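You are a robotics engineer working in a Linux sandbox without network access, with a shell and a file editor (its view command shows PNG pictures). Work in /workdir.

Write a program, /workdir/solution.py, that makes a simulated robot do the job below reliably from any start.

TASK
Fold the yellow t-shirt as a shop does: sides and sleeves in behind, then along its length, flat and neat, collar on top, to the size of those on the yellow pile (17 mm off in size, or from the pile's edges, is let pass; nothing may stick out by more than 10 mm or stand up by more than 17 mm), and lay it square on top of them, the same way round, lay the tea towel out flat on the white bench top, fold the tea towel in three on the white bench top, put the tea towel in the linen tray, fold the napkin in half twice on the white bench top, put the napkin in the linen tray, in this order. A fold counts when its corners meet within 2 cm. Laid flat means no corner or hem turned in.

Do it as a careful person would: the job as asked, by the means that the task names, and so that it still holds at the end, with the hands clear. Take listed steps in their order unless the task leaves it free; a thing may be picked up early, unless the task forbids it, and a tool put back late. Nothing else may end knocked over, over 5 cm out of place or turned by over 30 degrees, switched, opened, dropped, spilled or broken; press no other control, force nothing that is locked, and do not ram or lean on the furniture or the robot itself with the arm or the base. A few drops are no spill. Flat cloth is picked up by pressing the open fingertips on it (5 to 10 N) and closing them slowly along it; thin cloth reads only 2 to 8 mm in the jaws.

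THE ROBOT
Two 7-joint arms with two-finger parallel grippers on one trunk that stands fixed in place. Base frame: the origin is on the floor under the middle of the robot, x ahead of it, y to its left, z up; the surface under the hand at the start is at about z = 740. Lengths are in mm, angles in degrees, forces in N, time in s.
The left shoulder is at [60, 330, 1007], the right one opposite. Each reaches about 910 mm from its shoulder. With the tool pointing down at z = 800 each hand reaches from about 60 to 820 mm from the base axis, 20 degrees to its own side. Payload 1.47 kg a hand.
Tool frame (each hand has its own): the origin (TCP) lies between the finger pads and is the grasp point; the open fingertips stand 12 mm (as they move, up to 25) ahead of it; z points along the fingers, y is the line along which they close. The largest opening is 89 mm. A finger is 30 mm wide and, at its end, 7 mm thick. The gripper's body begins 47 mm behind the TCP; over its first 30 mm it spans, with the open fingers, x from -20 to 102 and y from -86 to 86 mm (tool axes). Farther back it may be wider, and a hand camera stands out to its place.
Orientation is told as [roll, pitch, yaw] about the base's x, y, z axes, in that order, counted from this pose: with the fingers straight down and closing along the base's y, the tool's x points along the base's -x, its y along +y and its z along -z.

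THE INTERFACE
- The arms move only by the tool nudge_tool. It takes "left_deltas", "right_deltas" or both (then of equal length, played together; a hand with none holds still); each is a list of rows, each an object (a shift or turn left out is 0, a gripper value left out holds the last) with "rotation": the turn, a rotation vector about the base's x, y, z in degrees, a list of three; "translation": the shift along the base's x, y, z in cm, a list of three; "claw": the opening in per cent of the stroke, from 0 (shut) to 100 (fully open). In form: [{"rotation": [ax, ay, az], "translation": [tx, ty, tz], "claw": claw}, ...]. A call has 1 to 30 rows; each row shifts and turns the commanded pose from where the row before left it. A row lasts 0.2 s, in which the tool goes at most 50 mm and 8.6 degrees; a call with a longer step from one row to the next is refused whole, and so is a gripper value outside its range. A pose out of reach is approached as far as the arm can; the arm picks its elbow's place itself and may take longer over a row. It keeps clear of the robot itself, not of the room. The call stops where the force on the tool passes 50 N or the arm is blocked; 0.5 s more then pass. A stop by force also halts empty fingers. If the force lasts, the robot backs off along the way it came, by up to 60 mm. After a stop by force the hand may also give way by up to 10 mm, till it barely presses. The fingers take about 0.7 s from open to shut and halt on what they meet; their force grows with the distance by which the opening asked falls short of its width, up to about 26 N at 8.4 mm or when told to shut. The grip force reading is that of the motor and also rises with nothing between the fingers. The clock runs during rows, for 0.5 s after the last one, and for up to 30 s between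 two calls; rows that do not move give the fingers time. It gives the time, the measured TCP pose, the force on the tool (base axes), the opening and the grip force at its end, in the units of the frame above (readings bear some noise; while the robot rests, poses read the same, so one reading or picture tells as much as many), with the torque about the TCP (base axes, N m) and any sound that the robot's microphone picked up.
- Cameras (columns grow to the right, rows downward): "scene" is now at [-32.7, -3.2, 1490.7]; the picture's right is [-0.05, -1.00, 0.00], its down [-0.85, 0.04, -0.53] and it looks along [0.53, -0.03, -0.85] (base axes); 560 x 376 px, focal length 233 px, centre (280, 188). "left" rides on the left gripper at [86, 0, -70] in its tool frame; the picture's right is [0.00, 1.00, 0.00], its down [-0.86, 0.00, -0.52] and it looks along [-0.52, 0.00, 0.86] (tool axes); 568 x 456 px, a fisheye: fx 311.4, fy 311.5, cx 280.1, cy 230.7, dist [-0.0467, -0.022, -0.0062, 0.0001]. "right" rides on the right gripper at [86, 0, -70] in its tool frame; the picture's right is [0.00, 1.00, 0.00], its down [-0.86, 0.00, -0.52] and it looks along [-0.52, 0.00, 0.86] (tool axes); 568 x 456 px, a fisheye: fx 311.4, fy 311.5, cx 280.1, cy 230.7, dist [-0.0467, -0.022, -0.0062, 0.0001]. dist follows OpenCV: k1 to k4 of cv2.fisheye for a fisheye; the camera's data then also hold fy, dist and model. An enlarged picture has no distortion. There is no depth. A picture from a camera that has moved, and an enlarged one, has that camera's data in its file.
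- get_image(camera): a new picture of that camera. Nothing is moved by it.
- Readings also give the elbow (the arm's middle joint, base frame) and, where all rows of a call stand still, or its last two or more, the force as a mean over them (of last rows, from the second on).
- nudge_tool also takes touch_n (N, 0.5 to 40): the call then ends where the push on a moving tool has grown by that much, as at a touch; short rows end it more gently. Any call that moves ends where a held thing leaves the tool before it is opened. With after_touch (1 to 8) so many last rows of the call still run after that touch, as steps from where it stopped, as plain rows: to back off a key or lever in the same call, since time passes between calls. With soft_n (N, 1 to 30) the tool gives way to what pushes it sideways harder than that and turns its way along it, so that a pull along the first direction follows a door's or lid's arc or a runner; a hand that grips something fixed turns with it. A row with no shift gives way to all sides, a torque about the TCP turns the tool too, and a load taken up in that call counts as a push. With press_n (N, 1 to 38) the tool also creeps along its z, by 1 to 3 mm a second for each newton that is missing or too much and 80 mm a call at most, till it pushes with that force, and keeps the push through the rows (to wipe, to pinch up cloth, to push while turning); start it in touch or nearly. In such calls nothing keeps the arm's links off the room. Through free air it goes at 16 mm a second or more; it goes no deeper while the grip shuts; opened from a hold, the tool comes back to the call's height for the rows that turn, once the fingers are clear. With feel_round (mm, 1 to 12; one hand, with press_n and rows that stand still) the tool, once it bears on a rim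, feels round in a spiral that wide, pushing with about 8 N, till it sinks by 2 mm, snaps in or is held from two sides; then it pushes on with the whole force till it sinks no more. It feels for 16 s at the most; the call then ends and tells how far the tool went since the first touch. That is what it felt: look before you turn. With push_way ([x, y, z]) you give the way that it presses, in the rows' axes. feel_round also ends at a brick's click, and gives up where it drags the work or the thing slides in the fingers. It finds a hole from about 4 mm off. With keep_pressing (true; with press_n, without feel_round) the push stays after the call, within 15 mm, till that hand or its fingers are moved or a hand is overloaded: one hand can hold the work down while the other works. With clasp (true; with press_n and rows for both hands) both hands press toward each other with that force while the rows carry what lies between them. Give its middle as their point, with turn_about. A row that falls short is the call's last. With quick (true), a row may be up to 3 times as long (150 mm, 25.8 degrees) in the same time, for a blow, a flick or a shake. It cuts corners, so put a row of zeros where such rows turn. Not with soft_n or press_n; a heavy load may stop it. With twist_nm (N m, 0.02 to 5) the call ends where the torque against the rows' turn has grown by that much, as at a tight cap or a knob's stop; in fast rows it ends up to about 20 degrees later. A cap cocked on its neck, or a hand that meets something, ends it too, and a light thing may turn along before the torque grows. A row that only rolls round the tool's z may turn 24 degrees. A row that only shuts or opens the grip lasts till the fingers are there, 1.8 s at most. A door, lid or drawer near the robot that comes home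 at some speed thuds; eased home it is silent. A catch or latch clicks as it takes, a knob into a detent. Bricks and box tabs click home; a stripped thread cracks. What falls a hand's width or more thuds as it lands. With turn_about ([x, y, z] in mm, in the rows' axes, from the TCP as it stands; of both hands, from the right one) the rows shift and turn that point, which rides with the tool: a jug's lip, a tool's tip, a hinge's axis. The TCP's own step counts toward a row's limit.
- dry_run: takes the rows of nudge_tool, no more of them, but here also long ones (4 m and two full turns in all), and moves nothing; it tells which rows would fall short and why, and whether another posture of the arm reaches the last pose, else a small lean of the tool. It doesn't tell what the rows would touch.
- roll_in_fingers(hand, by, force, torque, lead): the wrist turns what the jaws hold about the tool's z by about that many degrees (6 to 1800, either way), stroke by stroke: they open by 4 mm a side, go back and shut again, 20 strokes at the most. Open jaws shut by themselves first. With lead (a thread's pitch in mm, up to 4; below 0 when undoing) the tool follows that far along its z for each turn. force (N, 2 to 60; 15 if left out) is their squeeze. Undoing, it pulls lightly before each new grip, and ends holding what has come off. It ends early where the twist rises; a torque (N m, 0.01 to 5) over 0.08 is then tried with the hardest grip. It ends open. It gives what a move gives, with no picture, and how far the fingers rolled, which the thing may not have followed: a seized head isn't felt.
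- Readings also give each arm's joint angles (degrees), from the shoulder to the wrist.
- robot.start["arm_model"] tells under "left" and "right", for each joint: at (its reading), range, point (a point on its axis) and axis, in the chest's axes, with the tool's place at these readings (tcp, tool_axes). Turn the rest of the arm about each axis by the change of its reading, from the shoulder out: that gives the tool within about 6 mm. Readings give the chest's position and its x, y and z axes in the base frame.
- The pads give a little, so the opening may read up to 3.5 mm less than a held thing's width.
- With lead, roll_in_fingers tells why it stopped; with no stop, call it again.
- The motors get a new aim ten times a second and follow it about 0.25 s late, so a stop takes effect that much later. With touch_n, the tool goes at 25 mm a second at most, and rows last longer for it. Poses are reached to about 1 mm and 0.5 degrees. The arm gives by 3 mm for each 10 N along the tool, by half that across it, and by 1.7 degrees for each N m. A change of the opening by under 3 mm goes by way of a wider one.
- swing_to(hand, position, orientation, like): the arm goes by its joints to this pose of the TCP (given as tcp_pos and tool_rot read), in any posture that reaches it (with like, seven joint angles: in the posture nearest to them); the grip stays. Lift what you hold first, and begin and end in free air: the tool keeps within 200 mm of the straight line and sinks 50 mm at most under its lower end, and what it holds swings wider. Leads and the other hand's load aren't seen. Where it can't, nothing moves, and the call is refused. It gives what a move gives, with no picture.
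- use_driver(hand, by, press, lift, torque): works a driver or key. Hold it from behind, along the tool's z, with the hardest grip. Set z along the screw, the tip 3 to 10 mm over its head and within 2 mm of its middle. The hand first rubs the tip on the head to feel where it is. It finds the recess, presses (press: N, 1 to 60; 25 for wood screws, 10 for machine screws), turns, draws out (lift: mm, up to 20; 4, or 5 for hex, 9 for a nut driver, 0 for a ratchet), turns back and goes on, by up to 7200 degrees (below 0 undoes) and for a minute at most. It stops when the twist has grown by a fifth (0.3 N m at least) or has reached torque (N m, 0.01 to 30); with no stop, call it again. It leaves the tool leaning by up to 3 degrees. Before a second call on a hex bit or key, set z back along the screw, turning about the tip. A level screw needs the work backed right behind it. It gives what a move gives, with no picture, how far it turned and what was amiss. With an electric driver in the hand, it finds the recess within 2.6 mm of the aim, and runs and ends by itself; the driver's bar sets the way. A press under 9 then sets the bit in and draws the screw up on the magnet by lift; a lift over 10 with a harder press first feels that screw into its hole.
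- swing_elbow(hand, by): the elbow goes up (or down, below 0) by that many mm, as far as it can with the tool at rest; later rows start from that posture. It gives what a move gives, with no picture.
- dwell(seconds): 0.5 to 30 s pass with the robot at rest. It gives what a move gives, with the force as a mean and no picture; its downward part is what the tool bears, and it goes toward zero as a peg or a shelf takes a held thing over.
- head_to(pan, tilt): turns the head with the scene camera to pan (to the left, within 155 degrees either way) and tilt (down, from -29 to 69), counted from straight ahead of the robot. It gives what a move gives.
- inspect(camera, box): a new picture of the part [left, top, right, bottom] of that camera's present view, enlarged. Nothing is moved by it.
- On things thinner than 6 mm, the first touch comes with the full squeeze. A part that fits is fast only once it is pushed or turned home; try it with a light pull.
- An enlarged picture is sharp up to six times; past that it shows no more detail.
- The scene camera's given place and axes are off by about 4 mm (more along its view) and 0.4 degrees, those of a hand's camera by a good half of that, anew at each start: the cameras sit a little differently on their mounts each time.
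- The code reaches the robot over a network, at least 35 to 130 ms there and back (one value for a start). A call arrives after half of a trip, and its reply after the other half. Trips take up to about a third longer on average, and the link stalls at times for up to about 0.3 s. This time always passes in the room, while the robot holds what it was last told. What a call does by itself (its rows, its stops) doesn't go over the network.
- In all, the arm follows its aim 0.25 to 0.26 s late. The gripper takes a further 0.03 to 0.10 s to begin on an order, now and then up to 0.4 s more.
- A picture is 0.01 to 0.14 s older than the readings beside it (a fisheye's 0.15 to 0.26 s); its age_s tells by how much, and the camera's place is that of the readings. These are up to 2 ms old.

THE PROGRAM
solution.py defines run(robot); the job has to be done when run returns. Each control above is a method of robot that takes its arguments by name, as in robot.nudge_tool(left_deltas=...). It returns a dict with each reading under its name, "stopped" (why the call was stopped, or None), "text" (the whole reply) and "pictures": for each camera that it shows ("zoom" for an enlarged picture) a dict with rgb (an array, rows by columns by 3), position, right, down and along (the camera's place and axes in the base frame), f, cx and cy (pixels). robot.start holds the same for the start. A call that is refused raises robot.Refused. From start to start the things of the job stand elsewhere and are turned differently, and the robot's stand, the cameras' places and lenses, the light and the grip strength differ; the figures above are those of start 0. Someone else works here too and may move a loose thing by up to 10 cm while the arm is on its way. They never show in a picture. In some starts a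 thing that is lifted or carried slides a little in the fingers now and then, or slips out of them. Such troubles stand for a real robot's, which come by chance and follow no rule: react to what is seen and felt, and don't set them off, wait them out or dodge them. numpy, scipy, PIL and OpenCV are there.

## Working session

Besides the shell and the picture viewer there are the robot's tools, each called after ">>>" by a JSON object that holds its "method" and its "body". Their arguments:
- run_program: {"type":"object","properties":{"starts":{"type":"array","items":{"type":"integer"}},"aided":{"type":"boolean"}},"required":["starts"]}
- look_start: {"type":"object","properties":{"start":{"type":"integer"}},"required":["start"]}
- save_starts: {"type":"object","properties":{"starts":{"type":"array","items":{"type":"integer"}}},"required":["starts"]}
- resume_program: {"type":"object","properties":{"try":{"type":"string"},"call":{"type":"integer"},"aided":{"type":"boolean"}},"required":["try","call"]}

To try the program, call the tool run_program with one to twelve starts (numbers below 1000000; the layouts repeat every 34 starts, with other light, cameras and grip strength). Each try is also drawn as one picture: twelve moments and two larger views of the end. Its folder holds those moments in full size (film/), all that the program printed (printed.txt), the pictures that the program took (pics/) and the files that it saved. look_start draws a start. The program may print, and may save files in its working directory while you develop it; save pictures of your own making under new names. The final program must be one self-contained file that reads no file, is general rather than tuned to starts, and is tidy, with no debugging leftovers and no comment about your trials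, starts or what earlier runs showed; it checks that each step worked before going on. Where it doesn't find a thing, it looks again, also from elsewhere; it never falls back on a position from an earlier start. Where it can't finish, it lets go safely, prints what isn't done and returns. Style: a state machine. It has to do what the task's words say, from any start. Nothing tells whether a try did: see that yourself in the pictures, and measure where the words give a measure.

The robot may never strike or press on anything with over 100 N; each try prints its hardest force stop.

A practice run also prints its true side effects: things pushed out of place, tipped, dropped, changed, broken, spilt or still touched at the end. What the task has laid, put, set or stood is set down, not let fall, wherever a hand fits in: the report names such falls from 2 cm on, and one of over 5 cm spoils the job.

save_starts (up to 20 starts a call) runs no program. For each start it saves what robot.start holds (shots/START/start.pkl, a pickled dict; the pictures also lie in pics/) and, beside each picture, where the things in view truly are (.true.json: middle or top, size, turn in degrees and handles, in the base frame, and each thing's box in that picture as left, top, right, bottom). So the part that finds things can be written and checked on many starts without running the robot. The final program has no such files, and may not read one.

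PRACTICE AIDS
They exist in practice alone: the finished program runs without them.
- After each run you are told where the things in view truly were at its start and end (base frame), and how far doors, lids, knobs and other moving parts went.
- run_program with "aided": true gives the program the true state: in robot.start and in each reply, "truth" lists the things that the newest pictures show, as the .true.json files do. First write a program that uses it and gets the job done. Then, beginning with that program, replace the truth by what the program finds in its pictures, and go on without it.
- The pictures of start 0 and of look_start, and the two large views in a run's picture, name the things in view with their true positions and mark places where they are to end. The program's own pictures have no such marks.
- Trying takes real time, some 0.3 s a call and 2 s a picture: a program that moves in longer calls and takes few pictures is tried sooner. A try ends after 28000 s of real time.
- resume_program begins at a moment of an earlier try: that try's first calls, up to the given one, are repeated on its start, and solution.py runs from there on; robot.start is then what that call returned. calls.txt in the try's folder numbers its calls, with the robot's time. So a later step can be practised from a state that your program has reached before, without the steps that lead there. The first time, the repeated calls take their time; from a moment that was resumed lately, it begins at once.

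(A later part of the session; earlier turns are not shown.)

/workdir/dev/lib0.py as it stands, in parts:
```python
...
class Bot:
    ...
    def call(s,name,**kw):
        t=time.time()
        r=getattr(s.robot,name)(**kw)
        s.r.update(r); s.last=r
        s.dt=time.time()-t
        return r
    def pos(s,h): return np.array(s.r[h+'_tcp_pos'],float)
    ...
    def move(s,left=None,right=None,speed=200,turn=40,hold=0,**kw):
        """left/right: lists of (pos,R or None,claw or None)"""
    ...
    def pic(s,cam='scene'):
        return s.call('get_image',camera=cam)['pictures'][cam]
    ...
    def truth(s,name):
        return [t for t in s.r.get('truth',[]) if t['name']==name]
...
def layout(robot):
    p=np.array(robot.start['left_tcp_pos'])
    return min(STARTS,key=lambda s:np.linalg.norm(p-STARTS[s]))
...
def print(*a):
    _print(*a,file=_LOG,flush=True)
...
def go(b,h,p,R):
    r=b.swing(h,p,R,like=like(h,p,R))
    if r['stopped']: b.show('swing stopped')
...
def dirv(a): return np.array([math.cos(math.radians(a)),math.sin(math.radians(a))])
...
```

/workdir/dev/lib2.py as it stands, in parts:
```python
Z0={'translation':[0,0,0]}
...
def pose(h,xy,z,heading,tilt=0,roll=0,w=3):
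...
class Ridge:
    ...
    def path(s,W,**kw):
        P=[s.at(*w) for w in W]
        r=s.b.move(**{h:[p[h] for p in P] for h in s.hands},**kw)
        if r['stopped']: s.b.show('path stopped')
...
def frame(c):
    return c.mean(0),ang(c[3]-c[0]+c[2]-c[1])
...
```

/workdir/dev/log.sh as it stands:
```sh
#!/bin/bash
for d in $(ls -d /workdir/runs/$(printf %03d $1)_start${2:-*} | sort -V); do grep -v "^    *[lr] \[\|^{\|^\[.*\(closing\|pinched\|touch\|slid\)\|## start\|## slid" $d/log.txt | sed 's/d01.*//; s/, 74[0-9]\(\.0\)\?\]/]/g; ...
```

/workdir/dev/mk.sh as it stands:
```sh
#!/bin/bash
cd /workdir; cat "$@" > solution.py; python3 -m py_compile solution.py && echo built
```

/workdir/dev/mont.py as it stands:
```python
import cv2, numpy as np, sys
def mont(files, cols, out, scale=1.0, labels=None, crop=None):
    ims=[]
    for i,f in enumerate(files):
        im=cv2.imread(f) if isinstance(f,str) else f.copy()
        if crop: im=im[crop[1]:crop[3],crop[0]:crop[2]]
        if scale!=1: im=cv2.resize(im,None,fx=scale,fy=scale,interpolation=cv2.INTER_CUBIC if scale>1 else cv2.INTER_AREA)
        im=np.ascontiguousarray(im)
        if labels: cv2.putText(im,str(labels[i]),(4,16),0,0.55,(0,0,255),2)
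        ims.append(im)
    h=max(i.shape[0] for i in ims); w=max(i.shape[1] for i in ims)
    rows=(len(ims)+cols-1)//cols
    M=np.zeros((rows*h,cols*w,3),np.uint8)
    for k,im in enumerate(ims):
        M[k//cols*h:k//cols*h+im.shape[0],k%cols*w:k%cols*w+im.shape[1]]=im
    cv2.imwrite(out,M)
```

```bash
cd /workdir; dev/log.sh 14
```

```text
layout 9 {'inset': 32,'tilt': 15,'op': 46,'roll': 35,'two': 0,'tilt2': 15,'op2': 50,'tilt3': 0,'in3': 4,'op3': 44}
pinch 59 [('l',0.3,16.7,(-0.6)),('r',1.9,27.3,(0.7))] None
[0.3,1.9]
## hang napkin 61 556 [[361,-15],[510,-165],[575,-139,835],[540,-101,815]] top 908 open 0.26 
## fold1 napkin 73 605 [[346,-19],[478,-126],[592,-3,752],[546,-25]] top 788 open 0.31 
   gaps 170 51
pinch 83 [('l',1.5,28,(0.9))] None
[1.5]
## hang2 napkin 86 664 [[455,47,751],[473,-17,808],[592,25,807],[573,2,849]] top 913 open 0.15 
## fold2 napkin 95 725 [[443,69],[438,-13],[513,-3,758],[480,-42,760]] top 791 open 0.2 
   spread 117 [[352,1],[448,-76],[513,-3,758],[449,80,751]]
pinch 106 [('l',2.2,28.4,(1.8))] None
[2.2]
## hang3 napkin 109 836 [[419,58,811],[420,-27,870],[471,-12,815],[468,-48,851]] top 933 open 0.1 
## carried napkin 118 893 [[439,50],[429,-33],[494,-13,751],[471,-58]] top 773 open 0.16 
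   spread 113 [[371,-9],[420,-92],[494,-13,751],[438,59,757]]
layout 21 {'inset': 32,'tilt': 25,'op': 46,'roll': 35,'two': 0,'tilt2': 25,'op2': 50,'tilt3': 0,'in3': 14,'op3': 44}
pinch 60 [('l',0.1,18.4,(0.2)),('r',0,14.8,(0.3))] None
[60.9 real 435] path stopped stop=stopped in row 3 (left hand): the held thing left the tool; the commanded pose is now the measured one
[0.1,0]
## hang napkin 61 436 [[312,67],[307,-152],[575,-158],[576,54]] top 757 open 0.83 
## fold1 napkin 75 465 [[312,67],[307,-152],[575,-158],[576,54]] top 757 open 0.83 
   gaps 219 212
pinch 84 [('l',0,15.7,(0.5))] None
[0]
## hang2 napkin 87 499 [[340,87],[305,-137],[572,-148],[548,75]] top 758 open 0.77 
## fold2 napkin 96 518 [[340,87],[305,-137],[572,-148],[548,75]] top 758 open 0.77 
   spread 330 [[305,-137],[572,-148],[548,75],[340,87]]
pinch 106 [('l',1.7,21.8,(0.7))] None
[1.7]
## hang3 napkin 108 569 [[383,83,920],[336,12,821],[522,-133],[460,80]] top 924 open 0.35 
## carried napkin 118 611 [[371,112],[451,8,751],[509,-128],[447,80]] top 801 open 0.3 
   spread 277 [[371,112],[461,-113],[509,-128],[484,83]]
layout 18 {'inset': 45,'tilt': 25,'op': 46,'roll': 20,'two': 45,'tilt2': 22,'op2': 50,'tilt3': 0,'in3': 14,'op3': 44}
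pinch 54 [('l',1.4,27.4,(-0.3)),('r',0,22.5,(0.2))] None
[1.4,0]
## hang napkin 56 476 [[268,-65,798],[285,-72,788],[506,-153],[484,67]] top 901 open 0.42 
## fold1 napkin 69 525 [[265,3],[291,-24,762],[493,-137,751],[479,69]] top 775 open 0.39 
   gaps 37 206
pinch 83 [('l',0.2,14.2,(-0.6)),('r',2,27.4,(1))] None
[0.2,2]
## hang2 napkin 86 604 [[418,15,775],[421,-30,828],[461,-121,778],[498,58,819]] top 904 open 0.16 
## fold2 napkin 100 677 [[378,17],[326,-19],[403,-112,761],[376,75,751]] top 786 open 0.22 
   spread 189 [[296,57],[323,-67],[403,-112,761],[376,75,751]]
pinch 110 [('l',2,25.4,(1.8))] None
[2]
## hang3 napkin 112 764 [[399,-9,849],[367,-29,877],[412,-64,818],[431,33,941]] top 954 open 0.12 
## carried napkin 121 825 [[454,6],[415,-9],[496,-50,753],[427,88,769]] top 779 open 0.17 
   spread 154 [[379,76,768],[405,-46],[496,-50,753],[427,88,769]]
layout 28 {'inset': 32,'tilt': 25,'op': 46,'roll': 35,'two': 40,'tilt2': 18,'op2': 50,'tilt3': 25,'in3': 64,'op3': 44,'f': 4}
pinch 68 [('l',0,20.9,(0)),('r',0,22.3,(0.2))] None
[0,0]
## hang napkin 71 483 [[304,61],[302,-147],[572,-156],[571,62]] top 752 open 0.81 
## fold1 napkin 87 512 [[304,61],[302,-147],[572,-156],[571,62]] top 752 open 0.81 
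   gaps 208 218
pinch 101 [('l',0.1,22.8,(-0.5)),('r',0,19.7,(0.2))] None
[0.1,0]
## hang2 napkin 103 562 [[324,48],[306,-132],[573,-147],[573,29]] top 765 open 0.71 
## fold2 napkin 118 592 [[324,50],[306,-133],[573,-147],[572,30]] top 762 open 0.71 
   spread 318 [[324,50],[306,-133],[573,-147],[572,30]]
pinch 132 [('l',1.3,28,(0.6))] None
[1.3]
## hang3 napkin 134 659 [[368,-69,804],[384,-120,853],[429,-144],[500,-8]] top 923 open 0.18 
[138.5 real 678] path stopped stop=stopped in row 16 (left hand): the held thing left the tool; the commanded pose is now the measured one
## carried napkin 145 695 [[441,-30],[450,-80],[486,-103],[498,-1]] top 784 open 0.25 
   spread 103 [[382,-74,763],[486,-103],[513,53,752],[477,68]]
layout 18 {'inset': 45,'tilt': 25,'op': 46,'roll': 20,'two': 45,'tilt2': 22,'op2': 50,'tilt3': 0,'in3': 14,'op3': 44}
pinch 55 [('l',0,19.3,(0.2)),('r',0,22.4,(0.2))] None
[0,0]
## hang napkin 57 445 [[292,46],[319,-171],[588,-141],[560,82]] top 741 open 0.86 
[67.7 real 465] swing stopped stop=stopped (right hand): the force on the tool passed its limit at 50 N (the readings are from after the stop) (hand on the other arm); th
## fold1 napkin 70 472 [[292,46],[319,-171],[588,-141],[560,82]] top 741 open 0.86 
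   gaps 219 225
pinch 86 [('l',0,16.6,(-0.7)),('r',0,18.4,(0.4))] None
[0,0]
## hang2 napkin 88 511 [[308,31],[337,-163],[554,-151],[547,69]] top 762 open 0.69 
## fold2 napkin 101 534 [[308,31],[337,-163],[554,-151],[547,69]] top 762 open 0.69 
   spread 313 [[308,31],[337,-163],[554,-151],[547,69]]
pinch 118 [('l',0.3,14.6,(0.5))] None
[0.3]
## hang3 napkin 121 604 [[288,28],[315,-157],[544,-149],[525,68]] top 758 open 0.67 
## carried napkin 131 620 [[288,28],[315,-157],[544,-149],[525,68]] top 758 open 0.67 
   spread 311 [[288,28],[315,-157],[544,-149],[525,68]]
layout 7 {'inset': 32,'tilt': 25,'op': 56,'roll': 35,'two': 0,'tilt2': 25,'op2': 64,'tilt3': 25,'in3': 14,'op3': 44}
pinch 55 [('l',0.1,18.6,(0.4)),('r',1.8,27.9,(0.7))] None
[0.1,1.8]
## hang napkin 57 511 [[388,46],[371,-161],[598,-58,805],[587,-68,790]] top 910 open 0.39 
## fold1 napkin 70 552 [[393,53],[357,-69],[584,-7],[568,-21]] top 779 open 0.31 
   gaps 127 21
pinch 80 [('l',1.6,24.6,(0.9))] None
[1.6]
## hang2 napkin 82 616 [[457,67],[462,-53,772],[567,-9,831],[543,57,793]] top 910 open 0.16 
## fold2 napkin 93 685 [[461,70],[493,-32],[445,-13,775],[485,56,779]] top 794 open 0.19 
   spread 107 [[373,-18],[493,-32],[494,67],[392,74]]
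pinch 103 [('l',1.9,28.2,(1.6))] None
[1.9]
## hang3 napkin 105 758 [[440,82,812],[390,22,801],[477,2,899],[476,42,832]] top 937 open 0.09 
## carried napkin 115 819 [[501,61],[464,-34],[418,-22,777],[464,37,775]] top 778 open 0.17 
   spread 117 [[378,-36],[479,-38,770],[517,53],[381,55]]
layout 8 {'inset': 32,'tilt': 25,'op': 46,'roll': 35,'two': 0,'tilt2': 25,'op2': 50,'tilt3': 0,'in3': 14,'op3': 44}
pinch 57 [('l',0,22.5,(0.3)),('r',0.2,18.6,(0.2))] None
[57.6 real 505] path stopped stop=stopped in row 3 (left hand): the held thing left the tool; the commanded pose is now the measured one
[0,0.2]
## hang napkin 58 507 [[313,77],[307,-143],[576,-148],[579,61]] top 758 open 0.84 
## fold1 napkin 72 535 [[313,77],[307,-143],[576,-148],[579,61]] top 758 open 0.84 
   gaps 220 209
pinch 82 [('l',1.4,27.9,(-0.5))] None
[1.4]
## hang2 napkin 84 573 [[550,125,824],[399,32],[564,-77],[498,103,801]] top 901 open 0.33 
[87.4 real 601] path stopped stop=stopped in row 10 (left hand): the held thing left the tool; the commanded pose is now the measured one
## fold2 napkin 94 620 [[412,130],[403,35],[558,-36,750],[453,96,755]] top 794 open 0.31 
   spread 221 [[370,67,762],[440,-77,758],[558,-36,750],[412,130]]
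pinch 105 [('l',1.9,25.6,(2.2))] None
[1.9]
## hang3 napkin 107 685 [[418,138,893],[418,18],[478,-1,753],[444,109,880]] top 935 open 0.14 
## carried napkin 116 719 [[410,121],[482,2],[540,-3],[418,87,759]] top 771 open 0.29 
   spread 180 [[356,47,754],[456,-89],[540,-3],[410,121]]
layout 28 {'inset': 32,'tilt': 25,'op': 46,'roll': 35,'two': 40,'tilt2': 18,'op2': 50,'tilt3': 25,'in3': 64,'op3': 44,'f': 4}
pinch 68 [('l',0.1,22.8,(0.6)),('r',0.2,22.9,(0.2))] None
[0.1,0.2]
## hang napkin 70 479 [[304,64],[308,-157],[578,-151],[573,66]] top 750 open 0.86 
## fold1 napkin 84 502 [[304,64],[308,-157],[578,-151],[573,66]] top 750 open 0.86 
   gaps 221 217
pinch 98 [('l',0.1,19.5,(-0.7)),('r',0,20.6,(0.3))] None
[0.1,0]
## hang2 napkin 101 553 [[330,67],[311,-142],[578,-136],[567,45]] top 757 open 0.73 
## fold2 napkin 116 580 [[330,67],[311,-142],[578,-136],[567,45]] top 758 open 0.73 
   spread 320 [[311,-142],[578,-136],[567,45],[330,67]]
pinch 130 [('l',0.1,22.2,(0.3))] None
[0.1]
## hang3 napkin 132 626 [[310,44,750],[298,-120],[560,-135],[546,48]] top 757 open 0.66 
## carried napkin 143 642 [[310,44,750],[298,-120],[560,-135],[546,48]] top 757 open 0.66 
   spread 307 [[310,44,750],[298,-120],[560,-135],[546,48]]
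layout 28 {'inset': 32,'tilt': 25,'op': 46,'roll': 35,'two': 40,'tilt2': 18,'op2': 50,'tilt3': 25,'in3': 64,'op3': 44,'f': 4}
pinch 57 [('l',1.8,20.5,(0.7)),('r',1.5,20.5,(0.7))] None
[1.8,1.5]
## hang napkin 59 443 [[307,-58,781],[313,-94,781],[567,-127,803],[569,-90,818]] top 904 open 0.12 
## fold1 napkin 72 487 [[310,-32],[322,-39],[581,-51],[579,-27]] top 762 open 0.42 
   gaps 14 24
pinch 85 [('l',1.4,21.1,(-0.3)),('r',2,20.8,(0.8))] None
[1.4,2]
## hang2 napkin 87 562 [[515,-48,781],[489,-54,805],[534,-55,793],[552,-28,791]] top 907 open 0.13 
## fold2 napkin 103 633 [[464,-38,752],[429,-44],[462,-65,751],[472,-31,754]] top 793 open 0.2 
   spread 45 [[351,-39,760],[462,-65,751],[445,60],[363,64,754]]
pinch 113 [('l',75.6,0.6,(1009.4))] stopped in row 1: the simulation cannot go on; the commanded pose is now the measured one
layout 18 {'inset': 45,'tilt': 25,'op': 46,'roll': 20,'two': 45,'tilt2': 22,'op2': 50,'tilt3': 0,'in3': 14,'op3': 44}
pinch 59 [('l',1.7,27.4,(0.5)),('r',1.4,27.5,(-0.4))] None
[1.7,1.4]
## hang napkin 62 486 [[297,-53,782],[309,-76,778],[565,-88,791],[562,-60,771]] top 905 open 0.1 
## fold1 napkin 77 545 [[298,-18],[311,-31],[569,-34],[567,-43]] top 758 open 0.47 
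   gaps 18 9
pinch 91 [('l',0,22.7,(-0.7)),('r',1.7,28.4,(0.4))] None
[0,1.7]
## hang2 napkin 94 609 [[484,-57,784],[476,-64,812],[527,-60,803],[500,-61,791]] top 908 open 0.11 
## fold2 napkin 106 667 [[448,-50],[422,-54],[435,-65],[445,-55]] top 778 open 0.21 
   spread 26 [[335,-29,757],[435,-65],[475,39,761],[361,82,757]]
pinch 117 [('l',2.3,26.6,(1.7))] None
[2.3]
## hang3 napkin 119 745 [[396,-54,837],[391,-45,845],[422,-74,870],[405,-57,843]] top 933 open 0.09 
## carried napkin 128 812 [[450,-58],[406,-38],[434,-76],[449,-61]] top 770 open 0.17 
   spread 49 [[375,-36,769],[434,-76],[477,43,752],[369,70,752]]
layout 29 {'inset': 32,'tilt': 25,'op': 46,'roll': 35,'two': 0,'tilt2': 0,'op2': 60,'tilt3': 0,'in3': 14,'op3': 44,'f': 10}
pinch 57 [('l',0.2,22.1,(0.2)),('r',0,17.1,(0.6))] None
[57.6 real 441] path stopped stop=stopped in row 3 (left hand): the held thing left the tool; the commanded pose is now the measured one
[0.2,0]
## hang napkin 58 442 [[314,76],[305,-146],[573,-153],[584,54]] top 749 open 0.83 
## fold1 napkin 71 468 [[314,76],[305,-146],[573,-153],[584,54]] top 749 open 0.83 
   gaps 222 207
pinch 87 [('l',0,19,(0.5))] None
[88.2 real 523] path stopped stop=stopped in row 3 (left hand): the held thing left the tool; the commanded pose is now the measured one
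[0]
## hang2 napkin 88 524 [[365,103],[302,-119],[566,-142],[558,65]] top 756 open 0.73 
## fold2 napkin 97 542 [[365,103],[302,-119],[566,-142],[558,65]] top 756 open 0.73 
   spread 317 [[302,-119],[566,-142],[558,65],[365,103]]
pinch 107 [('l',2,27.9,(1))] None
[2]
## hang3 napkin 109 595 [[435,71,867],[329,-49,865],[457,-155],[459,53]] top 923 open 0.32 
## carried napkin 120 640 [[423,119,753],[424,-70,771],[463,-151],[476,53]] top 806 open 0.29 
   spread 273 [[446,-147],[463,-151],[480,69],[423,119,753]]
layout 18 {'inset': 45,'tilt': 25,'op': 46,'roll': 20,'two': 45,'tilt2': 22,'op2': 50,'tilt3': 0,'in3': 14,'op3': 44}
pinch 51 [('l',0.1,22.6,(0.1)),('r',0,18.8,(0.5))] None
[0.1,0]
## hang napkin 53 493 [[298,61],[306,-151],[576,-148],[567,78]] top 752 open 0.84 
## fold1 napkin 71 529 [[298,61],[306,-151],[576,-148],[567,78]] top 752 open 0.84 
   gaps 212 226
pinch 85 [('l',1.9,28.1,(-0.3)),('r',1.8,28.4,(0.4))] None
[1.9,1.8]
## hang2 napkin 87 583 [[475,81,803],[450,-69],[527,-92],[481,77,799]] top 904 open 0.17 
## fold2 napkin 102 658 [[421,88],[449,-56],[508,-68,771],[427,83,750]] top 798 open 0.3 
   spread 179 [[336,64],[388,-105,750],[508,-68,771],[421,88]]
pinch 113 [('l',2.5,26.6,(1))] None
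[2.5]
## hang3 napkin 115 726 [[409,88,866],[432,-21,832],[490,-45,814],[438,84,878]] top 931 open 0.17 
## carried napkin 125 783 [[425,94],[462,-30],[506,-13,781],[424,87]] top 781 open 0.25 
   spread 134 [[348,55,752],[418,-104,760],[506,-13,781],[425,94]]
```

```bash
cd /workdir
python3 - <<'EOF'
import sys,glob; sys.path.insert(0,'dev')
from mont import mont
F=sorted(glob.glob('runs/012_start4/pics/*right.png'))[1:]
G=sorted(glob.glob('runs/012_start18/pics/*right.png'))[1:]
mont([F[0],F[1],F[3],F[7],G[0],G[1]],3,'view/a.png',scale=1.0)
EOF
```

```text
(no output)
```

View /workdir/view/a.png

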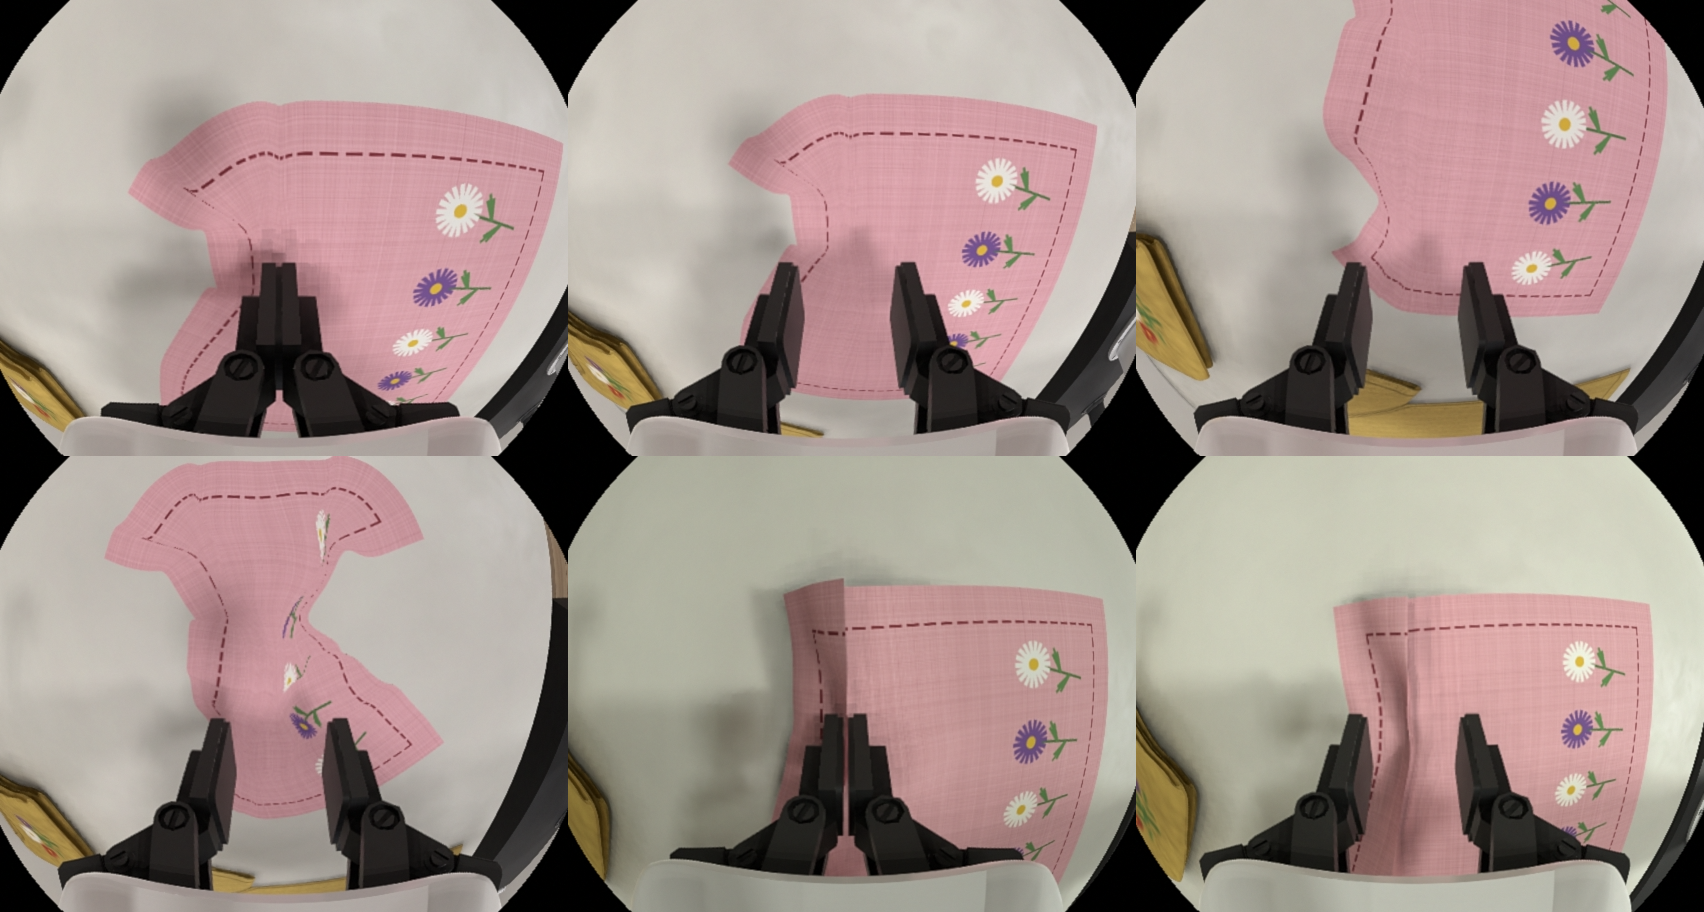

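```bash
cd /workdir; cat > dev/e12.py <<'EOF'
def top(b,h):
    b.pic(h); t=b.truth('napkin')
    if not t: b.pic(); t=b.truth('napkin')
    return t[0]
def attempt(b,h,p,hd,op,force,step,tilt=0,shove=0,first=False):
    if first: go(b,h,*pose(h,p,70,hd,tilt,0,op))
    b.move(**{h:(*pose(h,p,30,hd,tilt,0,op),op/.89)},speed=200,turn=42)
    b.move(**{h:(*pose(h,p,4,hd,tilt,0,op),op/.89)},speed=130,hold=2)
    n=max(1,round((op-6)/step)); cl=np.linspace(op,6,n+1)[1:]
    tr=lambda i:(np.r_[dirv(hd+90)*shove*(1 if (i//2)%2 else -1),-.1]/10).tolist()
    rows=[Z0]*7+[{'claw':float(v)/.89,'translation':tr(i)} for i,v in enumerate(cl)]+[{'translation':[0,0,-.01]}]
    b.call('nudge_tool',**{h+'_deltas':rows},press_n=force)
    b.call('nudge_tool',**{h+'_deltas':[Z0,{'claw':0},Z0]},press_n=2.5); w=b.r[h+'_gripper_width']
    t=top(b,h); q=b.pos(h)
    b.move(**{h:(q+[0,0,4],None,50)},hold=1); b.move(**{h:(q+[0,0,40],)},speed=200)
    return w,t
def run(robot):
    b=Bot(robot); L=layout(robot); h='right'
    b.scene=robot.start['pictures']['scene']; t=b.truth('napkin')[0]
    S=[4,6,13,14,15,18,20,26,27,31,32,22]
    V=[dict(tilt=8,op=80,force=10,step=8),dict(tilt=15,op=80,force=10,step=8),dict(tilt=25,op=80,force=10,step=8),
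       dict(tilt=0,op=80,force=10,step=8,shove=14),dict(tilt=12,op=60,force=15,step=6),dict(tilt=12,op=80,force=6,step=4)][S.index(L)%6]
    print('L',L,V)
    try:
      c=np.array(t['own_corners'])[:,:2]; m,a=frame(c)
      for k,(e,u) in enumerate([(0,0),(-90,0),(90,0)]):
        c=np.array(t['own_corners'])[:,:2]
        i,j={0:(2,3),-90:(1,2),90:(3,0)}[e]
        p=m+dirv(a+e)*100; s=''
        for n in range(3):
            v=dict(V)
            if n: v.update(op=60)
            w,t=attempt(b,h,p,a+e,first=n==0,**v); s+=f" {'HELD' if w>.9 else 'miss'} {w} top {t['top_z']-740:.0f};"
            if w>.9: break
        print('  ',e,s)
    except Exception as e: print('EXC',repr(e)[:200])
EOF
dev/mk.sh dev/lib0.py dev/lib1.py dev/lib2.py dev/e12.py
```

```text
built
```

>>> {"method": "run_program", "body": {"starts": [4,6,13,14,15,18,20,22,26,27,31,32], "aided": true}}

```text
start 4: the program ran to its end; ended at 69 s after 38 calls; force stops 0; side effects: none; picture: runs/015_start4/film.png
truly, at the start (base frame, mm): yellow t-shirt middle [506.0, -30.0, 742.0], its own corners (two of the hem, then the upper outer ends) [[275.0, 137.0, 742.0], [275.0, -196.0, 742.0], [621.0, -282.0, 743.0], [621.0, 223.0, 743.0]], the middle of its top edge [709.0, -30.0, 742.0], 100% lying open; tea towel middle [407.0, 333.0, 758.0], its own corners [[350.0, 400.0, 741.0], [437.0, 468.0, 752.0], [457.0, 217.0, 741.0], [330.0, 205.0, 741.0]], 28% lying open; white bench top top [615.0, -30.0, 740.0], turned 90.0 degrees; tray top [683.0, 450.0, 745.0], turned -74.0 degrees; napkin middle [413.0, -451.0, 740.0], its own corners [[283.0, -311.0, 740.0], [273.0, -581.0, 740.0], [543.0, -591.0, 740.0], [553.0, -321.0, 740.0]], 100% lying open; folded yellow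 t-shirt middle [828.0, -337.0, 771.0], turned -99.0 degrees; folded yellow t-shirt middle [834.0, -332.0, 750.0], turned -101.0 degrees
truly, at the end (base frame, mm): yellow t-shirt middle [506.0, -30.0, 742.0], its own corners (two of the hem, then the upper outer ends) [[275.0, 137.0, 742.0], [275.0, -196.0, 742.0], [621.0, -282.0, 743.0], [621.0, 223.0, 743.0]], the middle of its top edge [709.0, -30.0, 742.0], 100% lying open; tea towel middle [407.0, 333.0, 758.0], its own corners [[350.0, 400.0, 741.0], [437.0, 468.0, 752.0], [457.0, 217.0, 741.0], [330.0, 205.0, 741.0]], 28% lying open; white bench top top [615.0, -30.0, 740.0], turned 90.0 degrees; napkin middle [441.0, -461.0, 746.0], its own corners [[396.0, -322.0, 741.0], [329.0, -561.0, 741.0], [546.0, -550.0, 740.0], [559.0, -399.0, 740.0]], 56% lying open; folded yellow t-shirt middle [828.0, -337.0, 771.0], turned -99.0 degrees; folded yellow t-shirt middle [834.0, -332.0, 750.0], turned -101.0 degrees

start 6: the program ran to its end; ended at 63 s after 31 calls; force stops 0; side effects: none; picture: runs/015_start6/film.png
truly, at the start (base frame, mm): yellow t-shirt middle [506.0, -30.0, 742.0], its own corners (two of the hem, then the upper outer ends) [[275.0, 137.0, 742.0], [275.0, -196.0, 742.0], [621.0, -282.0, 743.0], [621.0, 223.0, 743.0]], the middle of its top edge [709.0, -30.0, 742.0], 100% lying open; tea towel middle [407.0, 333.0, 758.0], its own corners [[350.0, 400.0, 741.0], [437.0, 468.0, 752.0], [457.0, 217.0, 741.0], [330.0, 205.0, 741.0]], 28% lying open; white bench top top [615.0, -30.0, 740.0], turned 90.0 degrees; tray top [765.0, 442.0, 745.0], turned 61.0 degrees; napkin middle [425.0, -462.0, 740.0], its own corners [[277.0, -341.0, 740.0], [305.0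, -610.0, 740.0], [573.0, -582.0, 740.0], [546.0, -314.0, 740.0]], 100% lying open
truly, at the end (base frame, mm): yellow t-shirt middle [506.0, -30.0, 742.0], its own corners (two of the hem, then the upper outer ends) [[275.0, 137.0, 742.0], [275.0, -196.0, 742.0], [621.0, -282.0, 743.0], [621.0, 223.0, 743.0]], the middle of its top edge [709.0, -30.0, 742.0], 100% lying open; tea towel middle [407.0, 333.0, 758.0], its own corners [[350.0, 400.0, 741.0], [437.0, 468.0, 752.0], [457.0, 217.0, 741.0], [330.0, 205.0, 741.0]], 28% lying open; white bench top top [615.0, -30.0, 740.0], turned 90.0 degrees; tray top [765.0, 442.0, 745.0], turned 61.0 degrees; napkin middle [436.0, -479.0, 746.0], its own corners [[335.0, -353.0, 758.0], [383.0, -598.0, 740.0], [518.0, -585.0, 740.0], [551.0, -397.0, 740.0]], 56% lying open; folded yellow t-shirt middle [811.0, -400.0, 771.0], turned -82.0 degrees; folded yellow t-shirt middle [816.0, -394.0, 750.0], turned -84.0 degrees

start 13: the program ran to its end; ended at 56 s after 31 calls; force stops 0; side effects: none; picture: runs/015_start13/film.png
truly, at the start (base frame, mm): yellow t-shirt middle [506.0, -30.0, 742.0], its own corners (two of the hem, then the upper outer ends) [[275.0, 137.0, 742.0], [275.0, -196.0, 742.0], [621.0, -282.0, 743.0], [621.0, 222.0, 743.0]], the middle of its top edge [709.0, -30.0, 742.0], 100% lying open; tea towel middle [407.0, 333.0, 758.0], its own corners [[350.0, 400.0, 741.0], [438.0, 468.0, 752.0], [457.0, 217.0, 741.0], [330.0, 205.0, 741.0]], 28% lying open; white bench top top [615.0, -30.0, 740.0], turned 90.0 degrees; tray top [708.0, 449.0, 745.0], turned -87.0 degrees; napkin middle [435.0, -479.0, 740.0], its own corners [[286.0, -359.0, 740.0], [315.0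, -628.0, 740.0], [584.0, -599.0, 740.0], [555.0, -330.0, 740.0]], 100% lying open
truly, at the end (base frame, mm): yellow t-shirt middle [506.0, -30.0, 742.0], its own corners (two of the hem, then the upper outer ends) [[275.0, 137.0, 742.0], [275.0, -196.0, 742.0], [621.0, -282.0, 743.0], [621.0, 222.0, 743.0]], the middle of its top edge [709.0, -30.0, 742.0], 100% lying open; tea towel middle [407.0, 333.0, 758.0], its own corners [[350.0, 400.0, 741.0], [438.0, 468.0, 752.0], [457.0, 217.0, 741.0], [330.0, 205.0, 741.0]], 28% lying open; white bench top top [615.0, -30.0, 740.0], turned 90.0 degrees; napkin middle [443.0, -493.0, 745.0], its own corners [[334.0, -367.0, 740.0], [392.0, -619.0, 740.0], [524.0, -608.0, 740.0], [562.0, -401.0, 740.0]], 63% lying open; folded yellow t-shirt middle [685.0, -450.0, 771.0], turned -93.0 degrees; folded yellow t-shirt middle [691.0, -444.0, 750.0], turned -95.0 degrees

start 14: the program did not end by itself; ended at 42 s after 27 calls; force stops 0; side effects: the physics blew up; pressed on wally+ with the arm or base; pressed on show rail with the arm or base; pressed on table with the arm or base; picture: runs/015_start14/film.png
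truly, at the start (base frame, mm): yellow t-shirt middle [506.0, -30.0, 742.0], its own corners (two of the hem, then the upper outer ends) [[275.0, 137.0, 742.0], [275.0, -196.0, 742.0], [621.0, -282.0, 743.0], [621.0, 222.0, 743.0]], the middle of its top edge [709.0, -30.0, 742.0], 100% lying open; tea towel middle [407.0, 333.0, 758.0], its own corners [[350.0, 400.0, 741.0], [438.0, 468.0, 752.0], [457.0, 217.0, 741.0], [330.0, 205.0, 741.0]], 28% lying open; white bench top top [615.0, -30.0, 740.0], turned 90.0 degrees; tray top [725.0, 579.0, 745.0], turned -38.0 degrees; napkin middle [396.0, -478.0, 740.0], its own corners [[242.0, -366.0, 740.0], [284.0, -632.0, 740.0], [550.0, -590.0, 740.0], [508.0, -324.0, 740.0]], 100% lying open

start 15: the program ran to its end; ended at 64 s after 38 calls; force stops 0; side effects: none; picture: runs/015_start15/film.png
truly, at the start (base frame, mm): yellow t-shirt middle [456.0, 20.0, 742.0], its own corners (two of the hem, then the upper outer ends) [[225.0, 187.0, 742.0], [225.0, -146.0, 742.0], [571.0, -232.0, 743.0], [571.0, 272.0, 743.0]], the middle of its top edge [659.0, 20.0, 742.0], 100% lying open; tea towel middle [357.0, 383.0, 758.0], its own corners [[300.0, 450.0, 741.0], [388.0, 518.0, 752.0], [407.0, 267.0, 741.0], [280.0, 255.0, 741.0]], 28% lying open; white bench top top [565.0, 20.0, 740.0], turned 90.0 degrees; tray top [649.0, 594.0, 745.0], turned -178.0 degrees; napkin middle [399.0, -421.0, 740.0], its own corners [[250.0, -301.0, 740.0], [279.0, -570.0, 740.0], [548.0, -541.0, 740.0], [519.0, -272.0, 740.0]], 100% lying open; linen tray middle [649.0, 594.0, 755.0], turned -178.0 degrees
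truly, at the end (base frame, mm): yellow t-shirt middle [456.0, 20.0, 742.0], its own corners (two of the hem, then the upper outer ends) [[225.0, 187.0, 742.0], [225.0, -146.0, 742.0], [571.0, -232.0, 743.0], [571.0, 272.0, 743.0]], the middle of its top edge [659.0, 20.0, 742.0], 100% lying open; tea towel middle [357.0, 383.0, 758.0], its own corners [[300.0, 450.0, 741.0], [388.0, 518.0, 752.0], [407.0, 267.0, 741.0], [280.0, 255.0, 741.0]], 28% lying open; white bench top top [565.0, 20.0, 740.0], turned 90.0 degrees; tray top [649.0, 594.0, 745.0], turned -178.0 degrees; napkin middle [405.0, -418.0, 745.0], its own corners [[309.0, -300.0, 740.0], [360.0, -551.0, 740.0], [518.0, -510.0, 740.0], [464.0, -297.0, 740.0]], 58% lying open; linen tray middle [649.0, 594.0, 755.0], turned -178.0 degrees; folded yellow t-shirt middle [772.0, -306.0, 771.0], turned -62.0 degrees; folded yellow t-shirt middle [774.0, -298.0, 750.0], turned -65.0 degrees

start 18: the program ran to its end; ended at 80 s after 38 calls; force stops 0; side effects: none; picture: runs/015_start18/film.png
truly, at the start (base frame, mm): yellow t-shirt middle [456.0, 70.0, 742.0], its own corners (two of the hem, then the upper outer ends) [[224.0, 237.0, 742.0], [225.0, -96.0, 742.0], [571.0, -182.0, 743.0], [571.0, 323.0, 743.0]], the middle of its top edge [659.0, 70.0, 742.0], 100% lying open; tea towel middle [357.0, 433.0, 758.0], its own corners [[300.0, 500.0, 741.0], [387.0, 568.0, 752.0], [407.0, 317.0, 741.0], [280.0, 305.0, 741.0]], 28% lying open; white bench top top [565.0, 70.0, 740.0], turned 90.0 degrees; tray top [827.0, 401.0, 745.0], turned 88.0 degrees; napkin middle [399.0, -359.0, 740.0], its own corners [[246.0, -245.0, 740.0], [285.0, -512.0, 740.0], [552.0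, -473.0, 740.0], [513.0, -206.0, 740.0]], 100% lying open
truly, at the end (base frame, mm): yellow t-shirt middle [456.0, 70.0, 742.0], its own corners (two of the hem, then the upper outer ends) [[224.0, 237.0, 742.0], [225.0, -96.0, 742.0], [571.0, -182.0, 743.0], [571.0, 323.0, 743.0]], the middle of its top edge [659.0, 70.0, 742.0], 100% lying open; tea towel middle [357.0, 433.0, 758.0], its own corners [[300.0, 500.0, 741.0], [387.0, 568.0, 752.0], [407.0, 317.0, 741.0], [280.0, 305.0, 741.0]], 28% lying open; white bench top top [565.0, 70.0, 740.0], turned 90.0 degrees; tray top [827.0, 401.0, 745.0], turned 88.0 degrees; napkin middle [434.0, -373.0, 744.0], its own corners [[350.0, -239.0, 740.0], [350.0, -489.0, 740.0], [549.0, -462.0, 740.0], [565.0, -301.0, 740.0]], 62% lying open; folded yellow t-shirt middle [767.0, -300.0, 771.0], turned -115.0 degrees; folded yellow t-shirt middle [775.0, -297.0, 750.0], turned -117.0 degrees

start 20: the program ran to its end; ended at 51 s after 24 calls; force stops 0; side effects: none; picture: runs/015_start20/film.png
truly, at the start (base frame, mm): yellow t-shirt middle [506.0, 20.0, 742.0], its own corners (two of the hem, then the upper outer ends) [[274.0, 187.0, 742.0], [275.0, -146.0, 742.0], [621.0, -232.0, 743.0], [621.0, 273.0, 743.0]], the middle of its top edge [709.0, 20.0, 742.0], 100% lying open; tea towel middle [407.0, 383.0, 758.0], its own corners [[350.0, 450.0, 741.0], [437.0, 518.0, 752.0], [457.0, 267.0, 741.0], [330.0, 255.0, 741.0]], 28% lying open; white bench top top [615.0, 20.0, 740.0], turned 90.0 degrees; tray top [659.0, 493.0, 745.0], turned 97.0 degrees; napkin middle [456.0, -398.0, 740.0], its own corners [[331.0, -254.0, 740.0], [312.0, -523.0, 740.0], [581.0, -542.0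, 740.0], [600.0, -273.0, 740.0]], 100% lying open
truly, at the end (base frame, mm): yellow t-shirt middle [506.0, 20.0, 742.0], its own corners (two of the hem, then the upper outer ends) [[274.0, 187.0, 742.0], [275.0, -146.0, 742.0], [621.0, -232.0, 743.0], [621.0, 273.0, 743.0]], the middle of its top edge [709.0, 20.0, 742.0], 100% lying open; tea towel middle [407.0, 383.0, 758.0], its own corners [[350.0, 450.0, 741.0], [437.0, 518.0, 752.0], [457.0, 267.0, 741.0], [330.0, 255.0, 741.0]], 28% lying open; white bench top top [615.0, 20.0, 740.0], turned 90.0 degrees; tray top [659.0, 493.0, 745.0], turned 97.0 degrees; napkin middle [463.0, -400.0, 746.0], its own corners [[377.0, -262.0, 740.0], [372.0, -526.0, 740.0], [564.0, -516.0, 740.0], [565.0, -295.0, 740.0]], 68% lying open; folded yellow t-shirt middle [806.0, -363.0, 771.0], turned -111.0 degrees; folded yellow t-shirt middle [814.0, -359.0, 750.0], turned -114.0 degrees

start 22: the program ran to its end; ended at 88 s after 38 calls; force stops 0; side effects: none; picture: runs/015_start22/film.png
truly, at the start (base frame, mm): yellow t-shirt middle [456.0, -80.0, 742.0], its own corners (two of the hem, then the upper outer ends) [[225.0, 87.0, 742.0], [225.0, -246.0, 742.0], [571.0, -332.0, 743.0], [571.0, 173.0, 743.0]], the middle of its top edge [659.0, -80.0, 742.0], 100% lying open; tea towel middle [357.0, 283.0, 758.0], its own corners [[300.0, 350.0, 741.0], [387.0, 418.0, 752.0], [407.0, 167.0, 741.0], [280.0, 155.0, 741.0]], 28% lying open; white bench top top [565.0, -80.0, 740.0], turned 90.0 degrees; tray top [706.0, 478.0, 745.0], turned 80.0 degrees; napkin middle [379.0, -545.0, 740.0], its own corners [[278.0, -383.0, 740.0], [218.0, -646.0, 740.0], [481.0, -707.0, 740.0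], [541.0, -443.0, 740.0]], 100% lying open
truly, at the end (base frame, mm): yellow t-shirt middle [456.0, -80.0, 742.0], its own corners (two of the hem, then the upper outer ends) [[225.0, 87.0, 742.0], [225.0, -246.0, 742.0], [571.0, -332.0, 743.0], [571.0, 173.0, 743.0]], the middle of its top edge [659.0, -80.0, 742.0], 100% lying open; tea towel middle [357.0, 283.0, 758.0], its own corners [[300.0, 350.0, 741.0], [387.0, 418.0, 752.0], [407.0, 167.0, 741.0], [280.0, 155.0, 741.0]], 28% lying open; white bench top top [565.0, -80.0, 740.0], turned 90.0 degrees; tray top [706.0, 478.0, 745.0], turned 80.0 degrees; napkin middle [402.0, -567.0, 744.0], its own corners [[364.0, -414.0, 742.0], [293.0, -650.0, 740.0], [487.0, -682.0, 740.0], [541.0, -547.0, 740.0]], 58% lying open; folded yellow t-shirt middle [686.0, -470.0, 771.0], turned -81.0 degrees; folded yellow t-shirt middle [690.0, -463.0, 750.0], turned -83.0 degrees

start 26: the program did not end by itself; ended at 34 s after 19 calls; force stops 0; side effects: the physics blew up; pressed on wally+ with the arm or base; pressed on show rail with the arm or base; pressed on table with the arm or base; picture: runs/015_start26/film.png
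truly, at the start (base frame, mm): yellow t-shirt middle [506.0, 20.0, 742.0], its own corners (two of the hem, then the upper outer ends) [[274.0, 187.0, 742.0], [275.0, -146.0, 742.0], [621.0, -232.0, 743.0], [621.0, 273.0, 743.0]], the middle of its top edge [709.0, 20.0, 742.0], 100% lying open; tea towel middle [407.0, 383.0, 758.0], its own corners [[350.0, 450.0, 741.0], [437.0, 518.0, 752.0], [457.0, 267.0, 741.0], [330.0, 255.0, 741.0]], 28% lying open; white bench top top [615.0, 20.0, 740.0], turned 90.0 degrees; tray top [775.0, 597.0, 745.0], turned -149.0 degrees; napkin middle [414.0, -415.0, 740.0], its own corners [[288.0, -271.0, 740.0], [271.0, -541.0, 740.0], [540.0, -558.0, 740.0], [558.0, -289.0, 740.0]], 100% lying open

start 27: the program ran to its end; ended at 102 s after 59 calls; force stops 0; side effects: none; picture: runs/015_start27/film.png
truly, at the start (base frame, mm): yellow t-shirt middle [506.0, -80.0, 742.0], its own corners (two of the hem, then the upper outer ends) [[275.0, 87.0, 742.0], [275.0, -246.0, 742.0], [621.0, -332.0, 743.0], [621.0, 173.0, 743.0]], the middle of its top edge [709.0, -80.0, 742.0], 100% lying open; tea towel middle [407.0, 283.0, 758.0], its own corners [[350.0, 350.0, 741.0], [437.0, 418.0, 752.0], [457.0, 167.0, 741.0], [330.0, 155.0, 741.0]], 28% lying open; white bench top top [615.0, -80.0, 740.0], turned 90.0 degrees; tray top [727.0, 438.0, 745.0], turned 24.0 degrees; napkin middle [391.0, -523.0, 740.0], its own corners [[263.0, -381.0, 740.0], [249.0, -651.0, 740.0], [519.0, -665.0, 740.0], [533.0, -395.0, 740.0]], 100% lying open
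truly, at the end (base frame, mm): yellow t-shirt middle [506.0, -80.0, 742.0], its own corners (two of the hem, then the upper outer ends) [[275.0, 87.0, 742.0], [275.0, -246.0, 742.0], [621.0, -332.0, 743.0], [621.0, 173.0, 743.0]], the middle of its top edge [709.0, -80.0, 742.0], 100% lying open; tea towel middle [407.0, 283.0, 758.0], its own corners [[350.0, 350.0, 741.0], [437.0, 418.0, 752.0], [457.0, 167.0, 741.0], [330.0, 155.0, 741.0]], 28% lying open; white bench top top [615.0, -80.0, 740.0], turned 90.0 degrees; napkin middle [422.0, -541.0, 745.0], its own corners [[388.0, -400.0, 740.0], [341.0, -628.0, 742.0], [482.0, -650.0, 740.0], [556.0, -517.0, 740.0]], 48% lying open; folded yellow t-shirt middle [822.0, -398.0, 771.0], turned -109.0 degrees; folded yellow t-shirt middle [829.0, -394.0, 750.0], turned -112.0 degrees

start 31: the program did not end by itself; ended at 44 s after 27 calls; force stops 0; side effects: the physics blew up; pressed on wally+ with the arm or base; pressed on show rail with the arm or base; pressed on table with the arm or base; picture: runs/015_start31/film.png
truly, at the start (base frame, mm): yellow t-shirt middle [556.0, 70.0, 742.0], its own corners (two of the hem, then the upper outer ends) [[324.0, 237.0, 742.0], [325.0, -96.0, 742.0], [671.0, -182.0, 743.0], [671.0, 323.0, 743.0]], the middle of its top edge [759.0, 70.0, 742.0], 100% lying open; tea towel middle [457.0, 433.0, 758.0], its own corners [[400.0, 500.0, 741.0], [487.0, 568.0, 752.0], [507.0, 317.0, 741.0], [380.0, 305.0, 741.0]], 28% lying open; white bench top top [665.0, 70.0, 740.0], turned 90.0 degrees; tray top [713.0, 528.0, 745.0], turned -99.0 degrees; napkin middle [474.0, -366.0, 740.0], its own corners [[374.0, -203.0, 740.0], [311.0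, -466.0, 740.0], [574.0, -529.0, 740.0], [637.0, -266.0, 740.0]], 100% lying open; linen tray middle [713.0, 528.0, 755.0], turned -99.0 degrees

start 32: the program did not end by itself; ended at 67 s after 41 calls; force stops 0; side effects: the physics blew up; ew napkin is still touched; picture: runs/015_start32/film.png
truly, at the start (base frame, mm): yellow t-shirt middle [506.0, 70.0, 742.0], its own corners (two of the hem, then the upper outer ends) [[275.0, 237.0, 742.0], [275.0, -96.0, 742.0], [621.0, -182.0, 743.0], [621.0, 322.0, 743.0]], the middle of its top edge [709.0, 70.0, 742.0], 100% lying open; tea towel middle [407.0, 433.0, 758.0], its own corners [[350.0, 500.0, 741.0], [438.0, 568.0, 752.0], [457.0, 317.0, 741.0], [330.0, 305.0, 741.0]], 28% lying open; white bench top top [615.0, 70.0, 740.0], turned 90.0 degrees; tray top [766.0, 603.0, 745.0], turned 135.0 degrees; napkin middle [422.0, -372.0, 740.0], its own corners [[322.0, -210.0, 740.0], [260.0, -472.0, 740.0], [522.0, -534.0, 740.0], [584.0, -272.0, 740.0]], 100% lying open
```

```bash
cd /workdir; dev/log.sh 15
```

```text
L 4 {'tilt': 8,'op': 80,'force': 10,'step': 8}
   0  miss 0 top 13; HELD 2 top 29;
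   -90  HELD 1.6 top 33;
   90  miss 0 top 31; HELD 1.7 top 32;
L 6 {'tilt': 15,'op': 80,'force': 10,'step': 8}
   0  HELD 1.4 top 11;
   -90  miss 0.1 top 24; HELD 1.7 top 32;
   90  HELD 1.7 top 37;
L 13 {'tilt': 25,'op': 80,'force': 10,'step': 8}
   0  HELD 1.5 top 23;
   -90  miss 0.1 top 35; HELD 2.4 top 41;
   90  HELD 1.9 top 37;
L 14 {'tilt': 0,'op': 80,'force': 10,'step': 8,'shove': 14}
   0  miss 0.1 top 13; miss 0 top 23; HELD 2 top 26;
L 15 {'tilt': 12,'op': 60,'force': 15,'step': 6}
   0  HELD 1.6 top 26;
   -90  miss 0 top 36; HELD 1.4 top 36;
   90  miss 0.2 top 37; HELD 1.7 top 38;
L 18 {'tilt': 12,'op': 80,'force': 6,'step': 4}
   0  miss 0.1 top 15; HELD 1.7 top 23;
   -90  HELD 1.5 top 34;
   90  miss 0.2 top 30; HELD 1.9 top 31;
L 20 {'tilt': 8,'op': 80,'force': 10,'step': 8}
   0  HELD 2.3 top 21;
   -90  HELD 1.6 top 28;
   90  HELD 1.9 top 37;
L 22 {'tilt': 12,'op': 80,'force': 6,'step': 4}
   0  miss 0.1 top 12; HELD 1.9 top 25;
   -90  HELD 1.6 top 29;
   90  miss 0.2 top 30; HELD 1.4 top 31;
L 26 {'tilt': 15,'op': 80,'force': 10,'step': 8}
   0  miss 0 top 9; HELD 1.4 top 18;
L 27 {'tilt': 25,'op': 80,'force': 10,'step': 8}
   0  miss 0 top 12; miss 0.2 top 20; HELD 1.9 top 23;
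   -90  miss 0.9 top 28; HELD 1.4 top 34;
   90  miss 0 top 37; miss 0 top 39; HELD 1.7 top 40;
L 31 {'tilt': 0,'op': 80,'force': 10,'step': 8,'shove': 14}
   0  miss 0 top 14; HELD 1.9 top 24;
   -90  HELD 2.1 top 34;
L 32 {'tilt': 12,'op': 60,'force': 15,'step': 6}
   0  miss 0.1 top 0; miss 0 top 7; HELD 1.9 top 26;
```

```bash
cd /workdir; for s in 14 26 31 32; do echo "== $s"; tail -n 6 runs/015_start$s/calls.txt | tr '\n' ';'; echo; tail -n 3 runs/015_start$s/printed.txt; done; echo; tail -n 5 runs/014_start62/calls.txt; ls runs/015_start26/film runs/015_start26/pics; python3 - <<'EOF'
import sys,glob; sys.path.insert(0,'dev')
from mont import mont
F=[]
for s in (26,31,32,14): F+=sorted(glob.glob(f'runs/015_start{s}/pics/*right.png'))[1:4]
mont(F,4,'view/a.png',scale=.75,labels=[f.split('start')[1][:12] for f in F])
EOF
```

```text
== 14
22 32.9 s nudge_tool;23 35.1 s swing_to;24 36.1 s nudge_tool;25 37.5 s nudge_tool;26 41.5 s nudge_tool;27 42.2 s nudge_tool;
== 26
14 24.3 s nudge_tool;15 25.1 s nudge_tool;16 28.0 s swing_to;17 28.9 s nudge_tool;18 30.1 s nudge_tool;19 34.1 s nudge_tool;
== 31
22 33.8 s nudge_tool;23 34.7 s nudge_tool;24 38.4 s swing_to;25 39.2 s nudge_tool;26 40.5 s nudge_tool;27 43.7 s nudge_tool;
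== 32
36 57.4 s nudge_tool;37 58.2 s nudge_tool;38 59.4 s nudge_tool;39 60.6 s nudge_tool;40 66.3 s nudge_tool;41 66.9 s nudge_tool;

46 103.5 s get_image
47 105.5 s swing_to
48 107.1 s nudge_tool
49 112.7 s nudge_tool
50 113.3 s nudge_tool
runs/015_start26/film:
00_0s.png
01_0s.png
02_5s.png
03_5s.png
04_11s.png
05_11s.png
06_16s.png
07_16s.png
08_21s.png
09_21s.png
10_28s.png
11_28s.png

runs/015_start26/pics:
000_left.json
000_left.png
000_right.json
000_right.png
000_scene.json
000_scene.png
008_right.json
008_right.png
017_right.json
017_right.png
```

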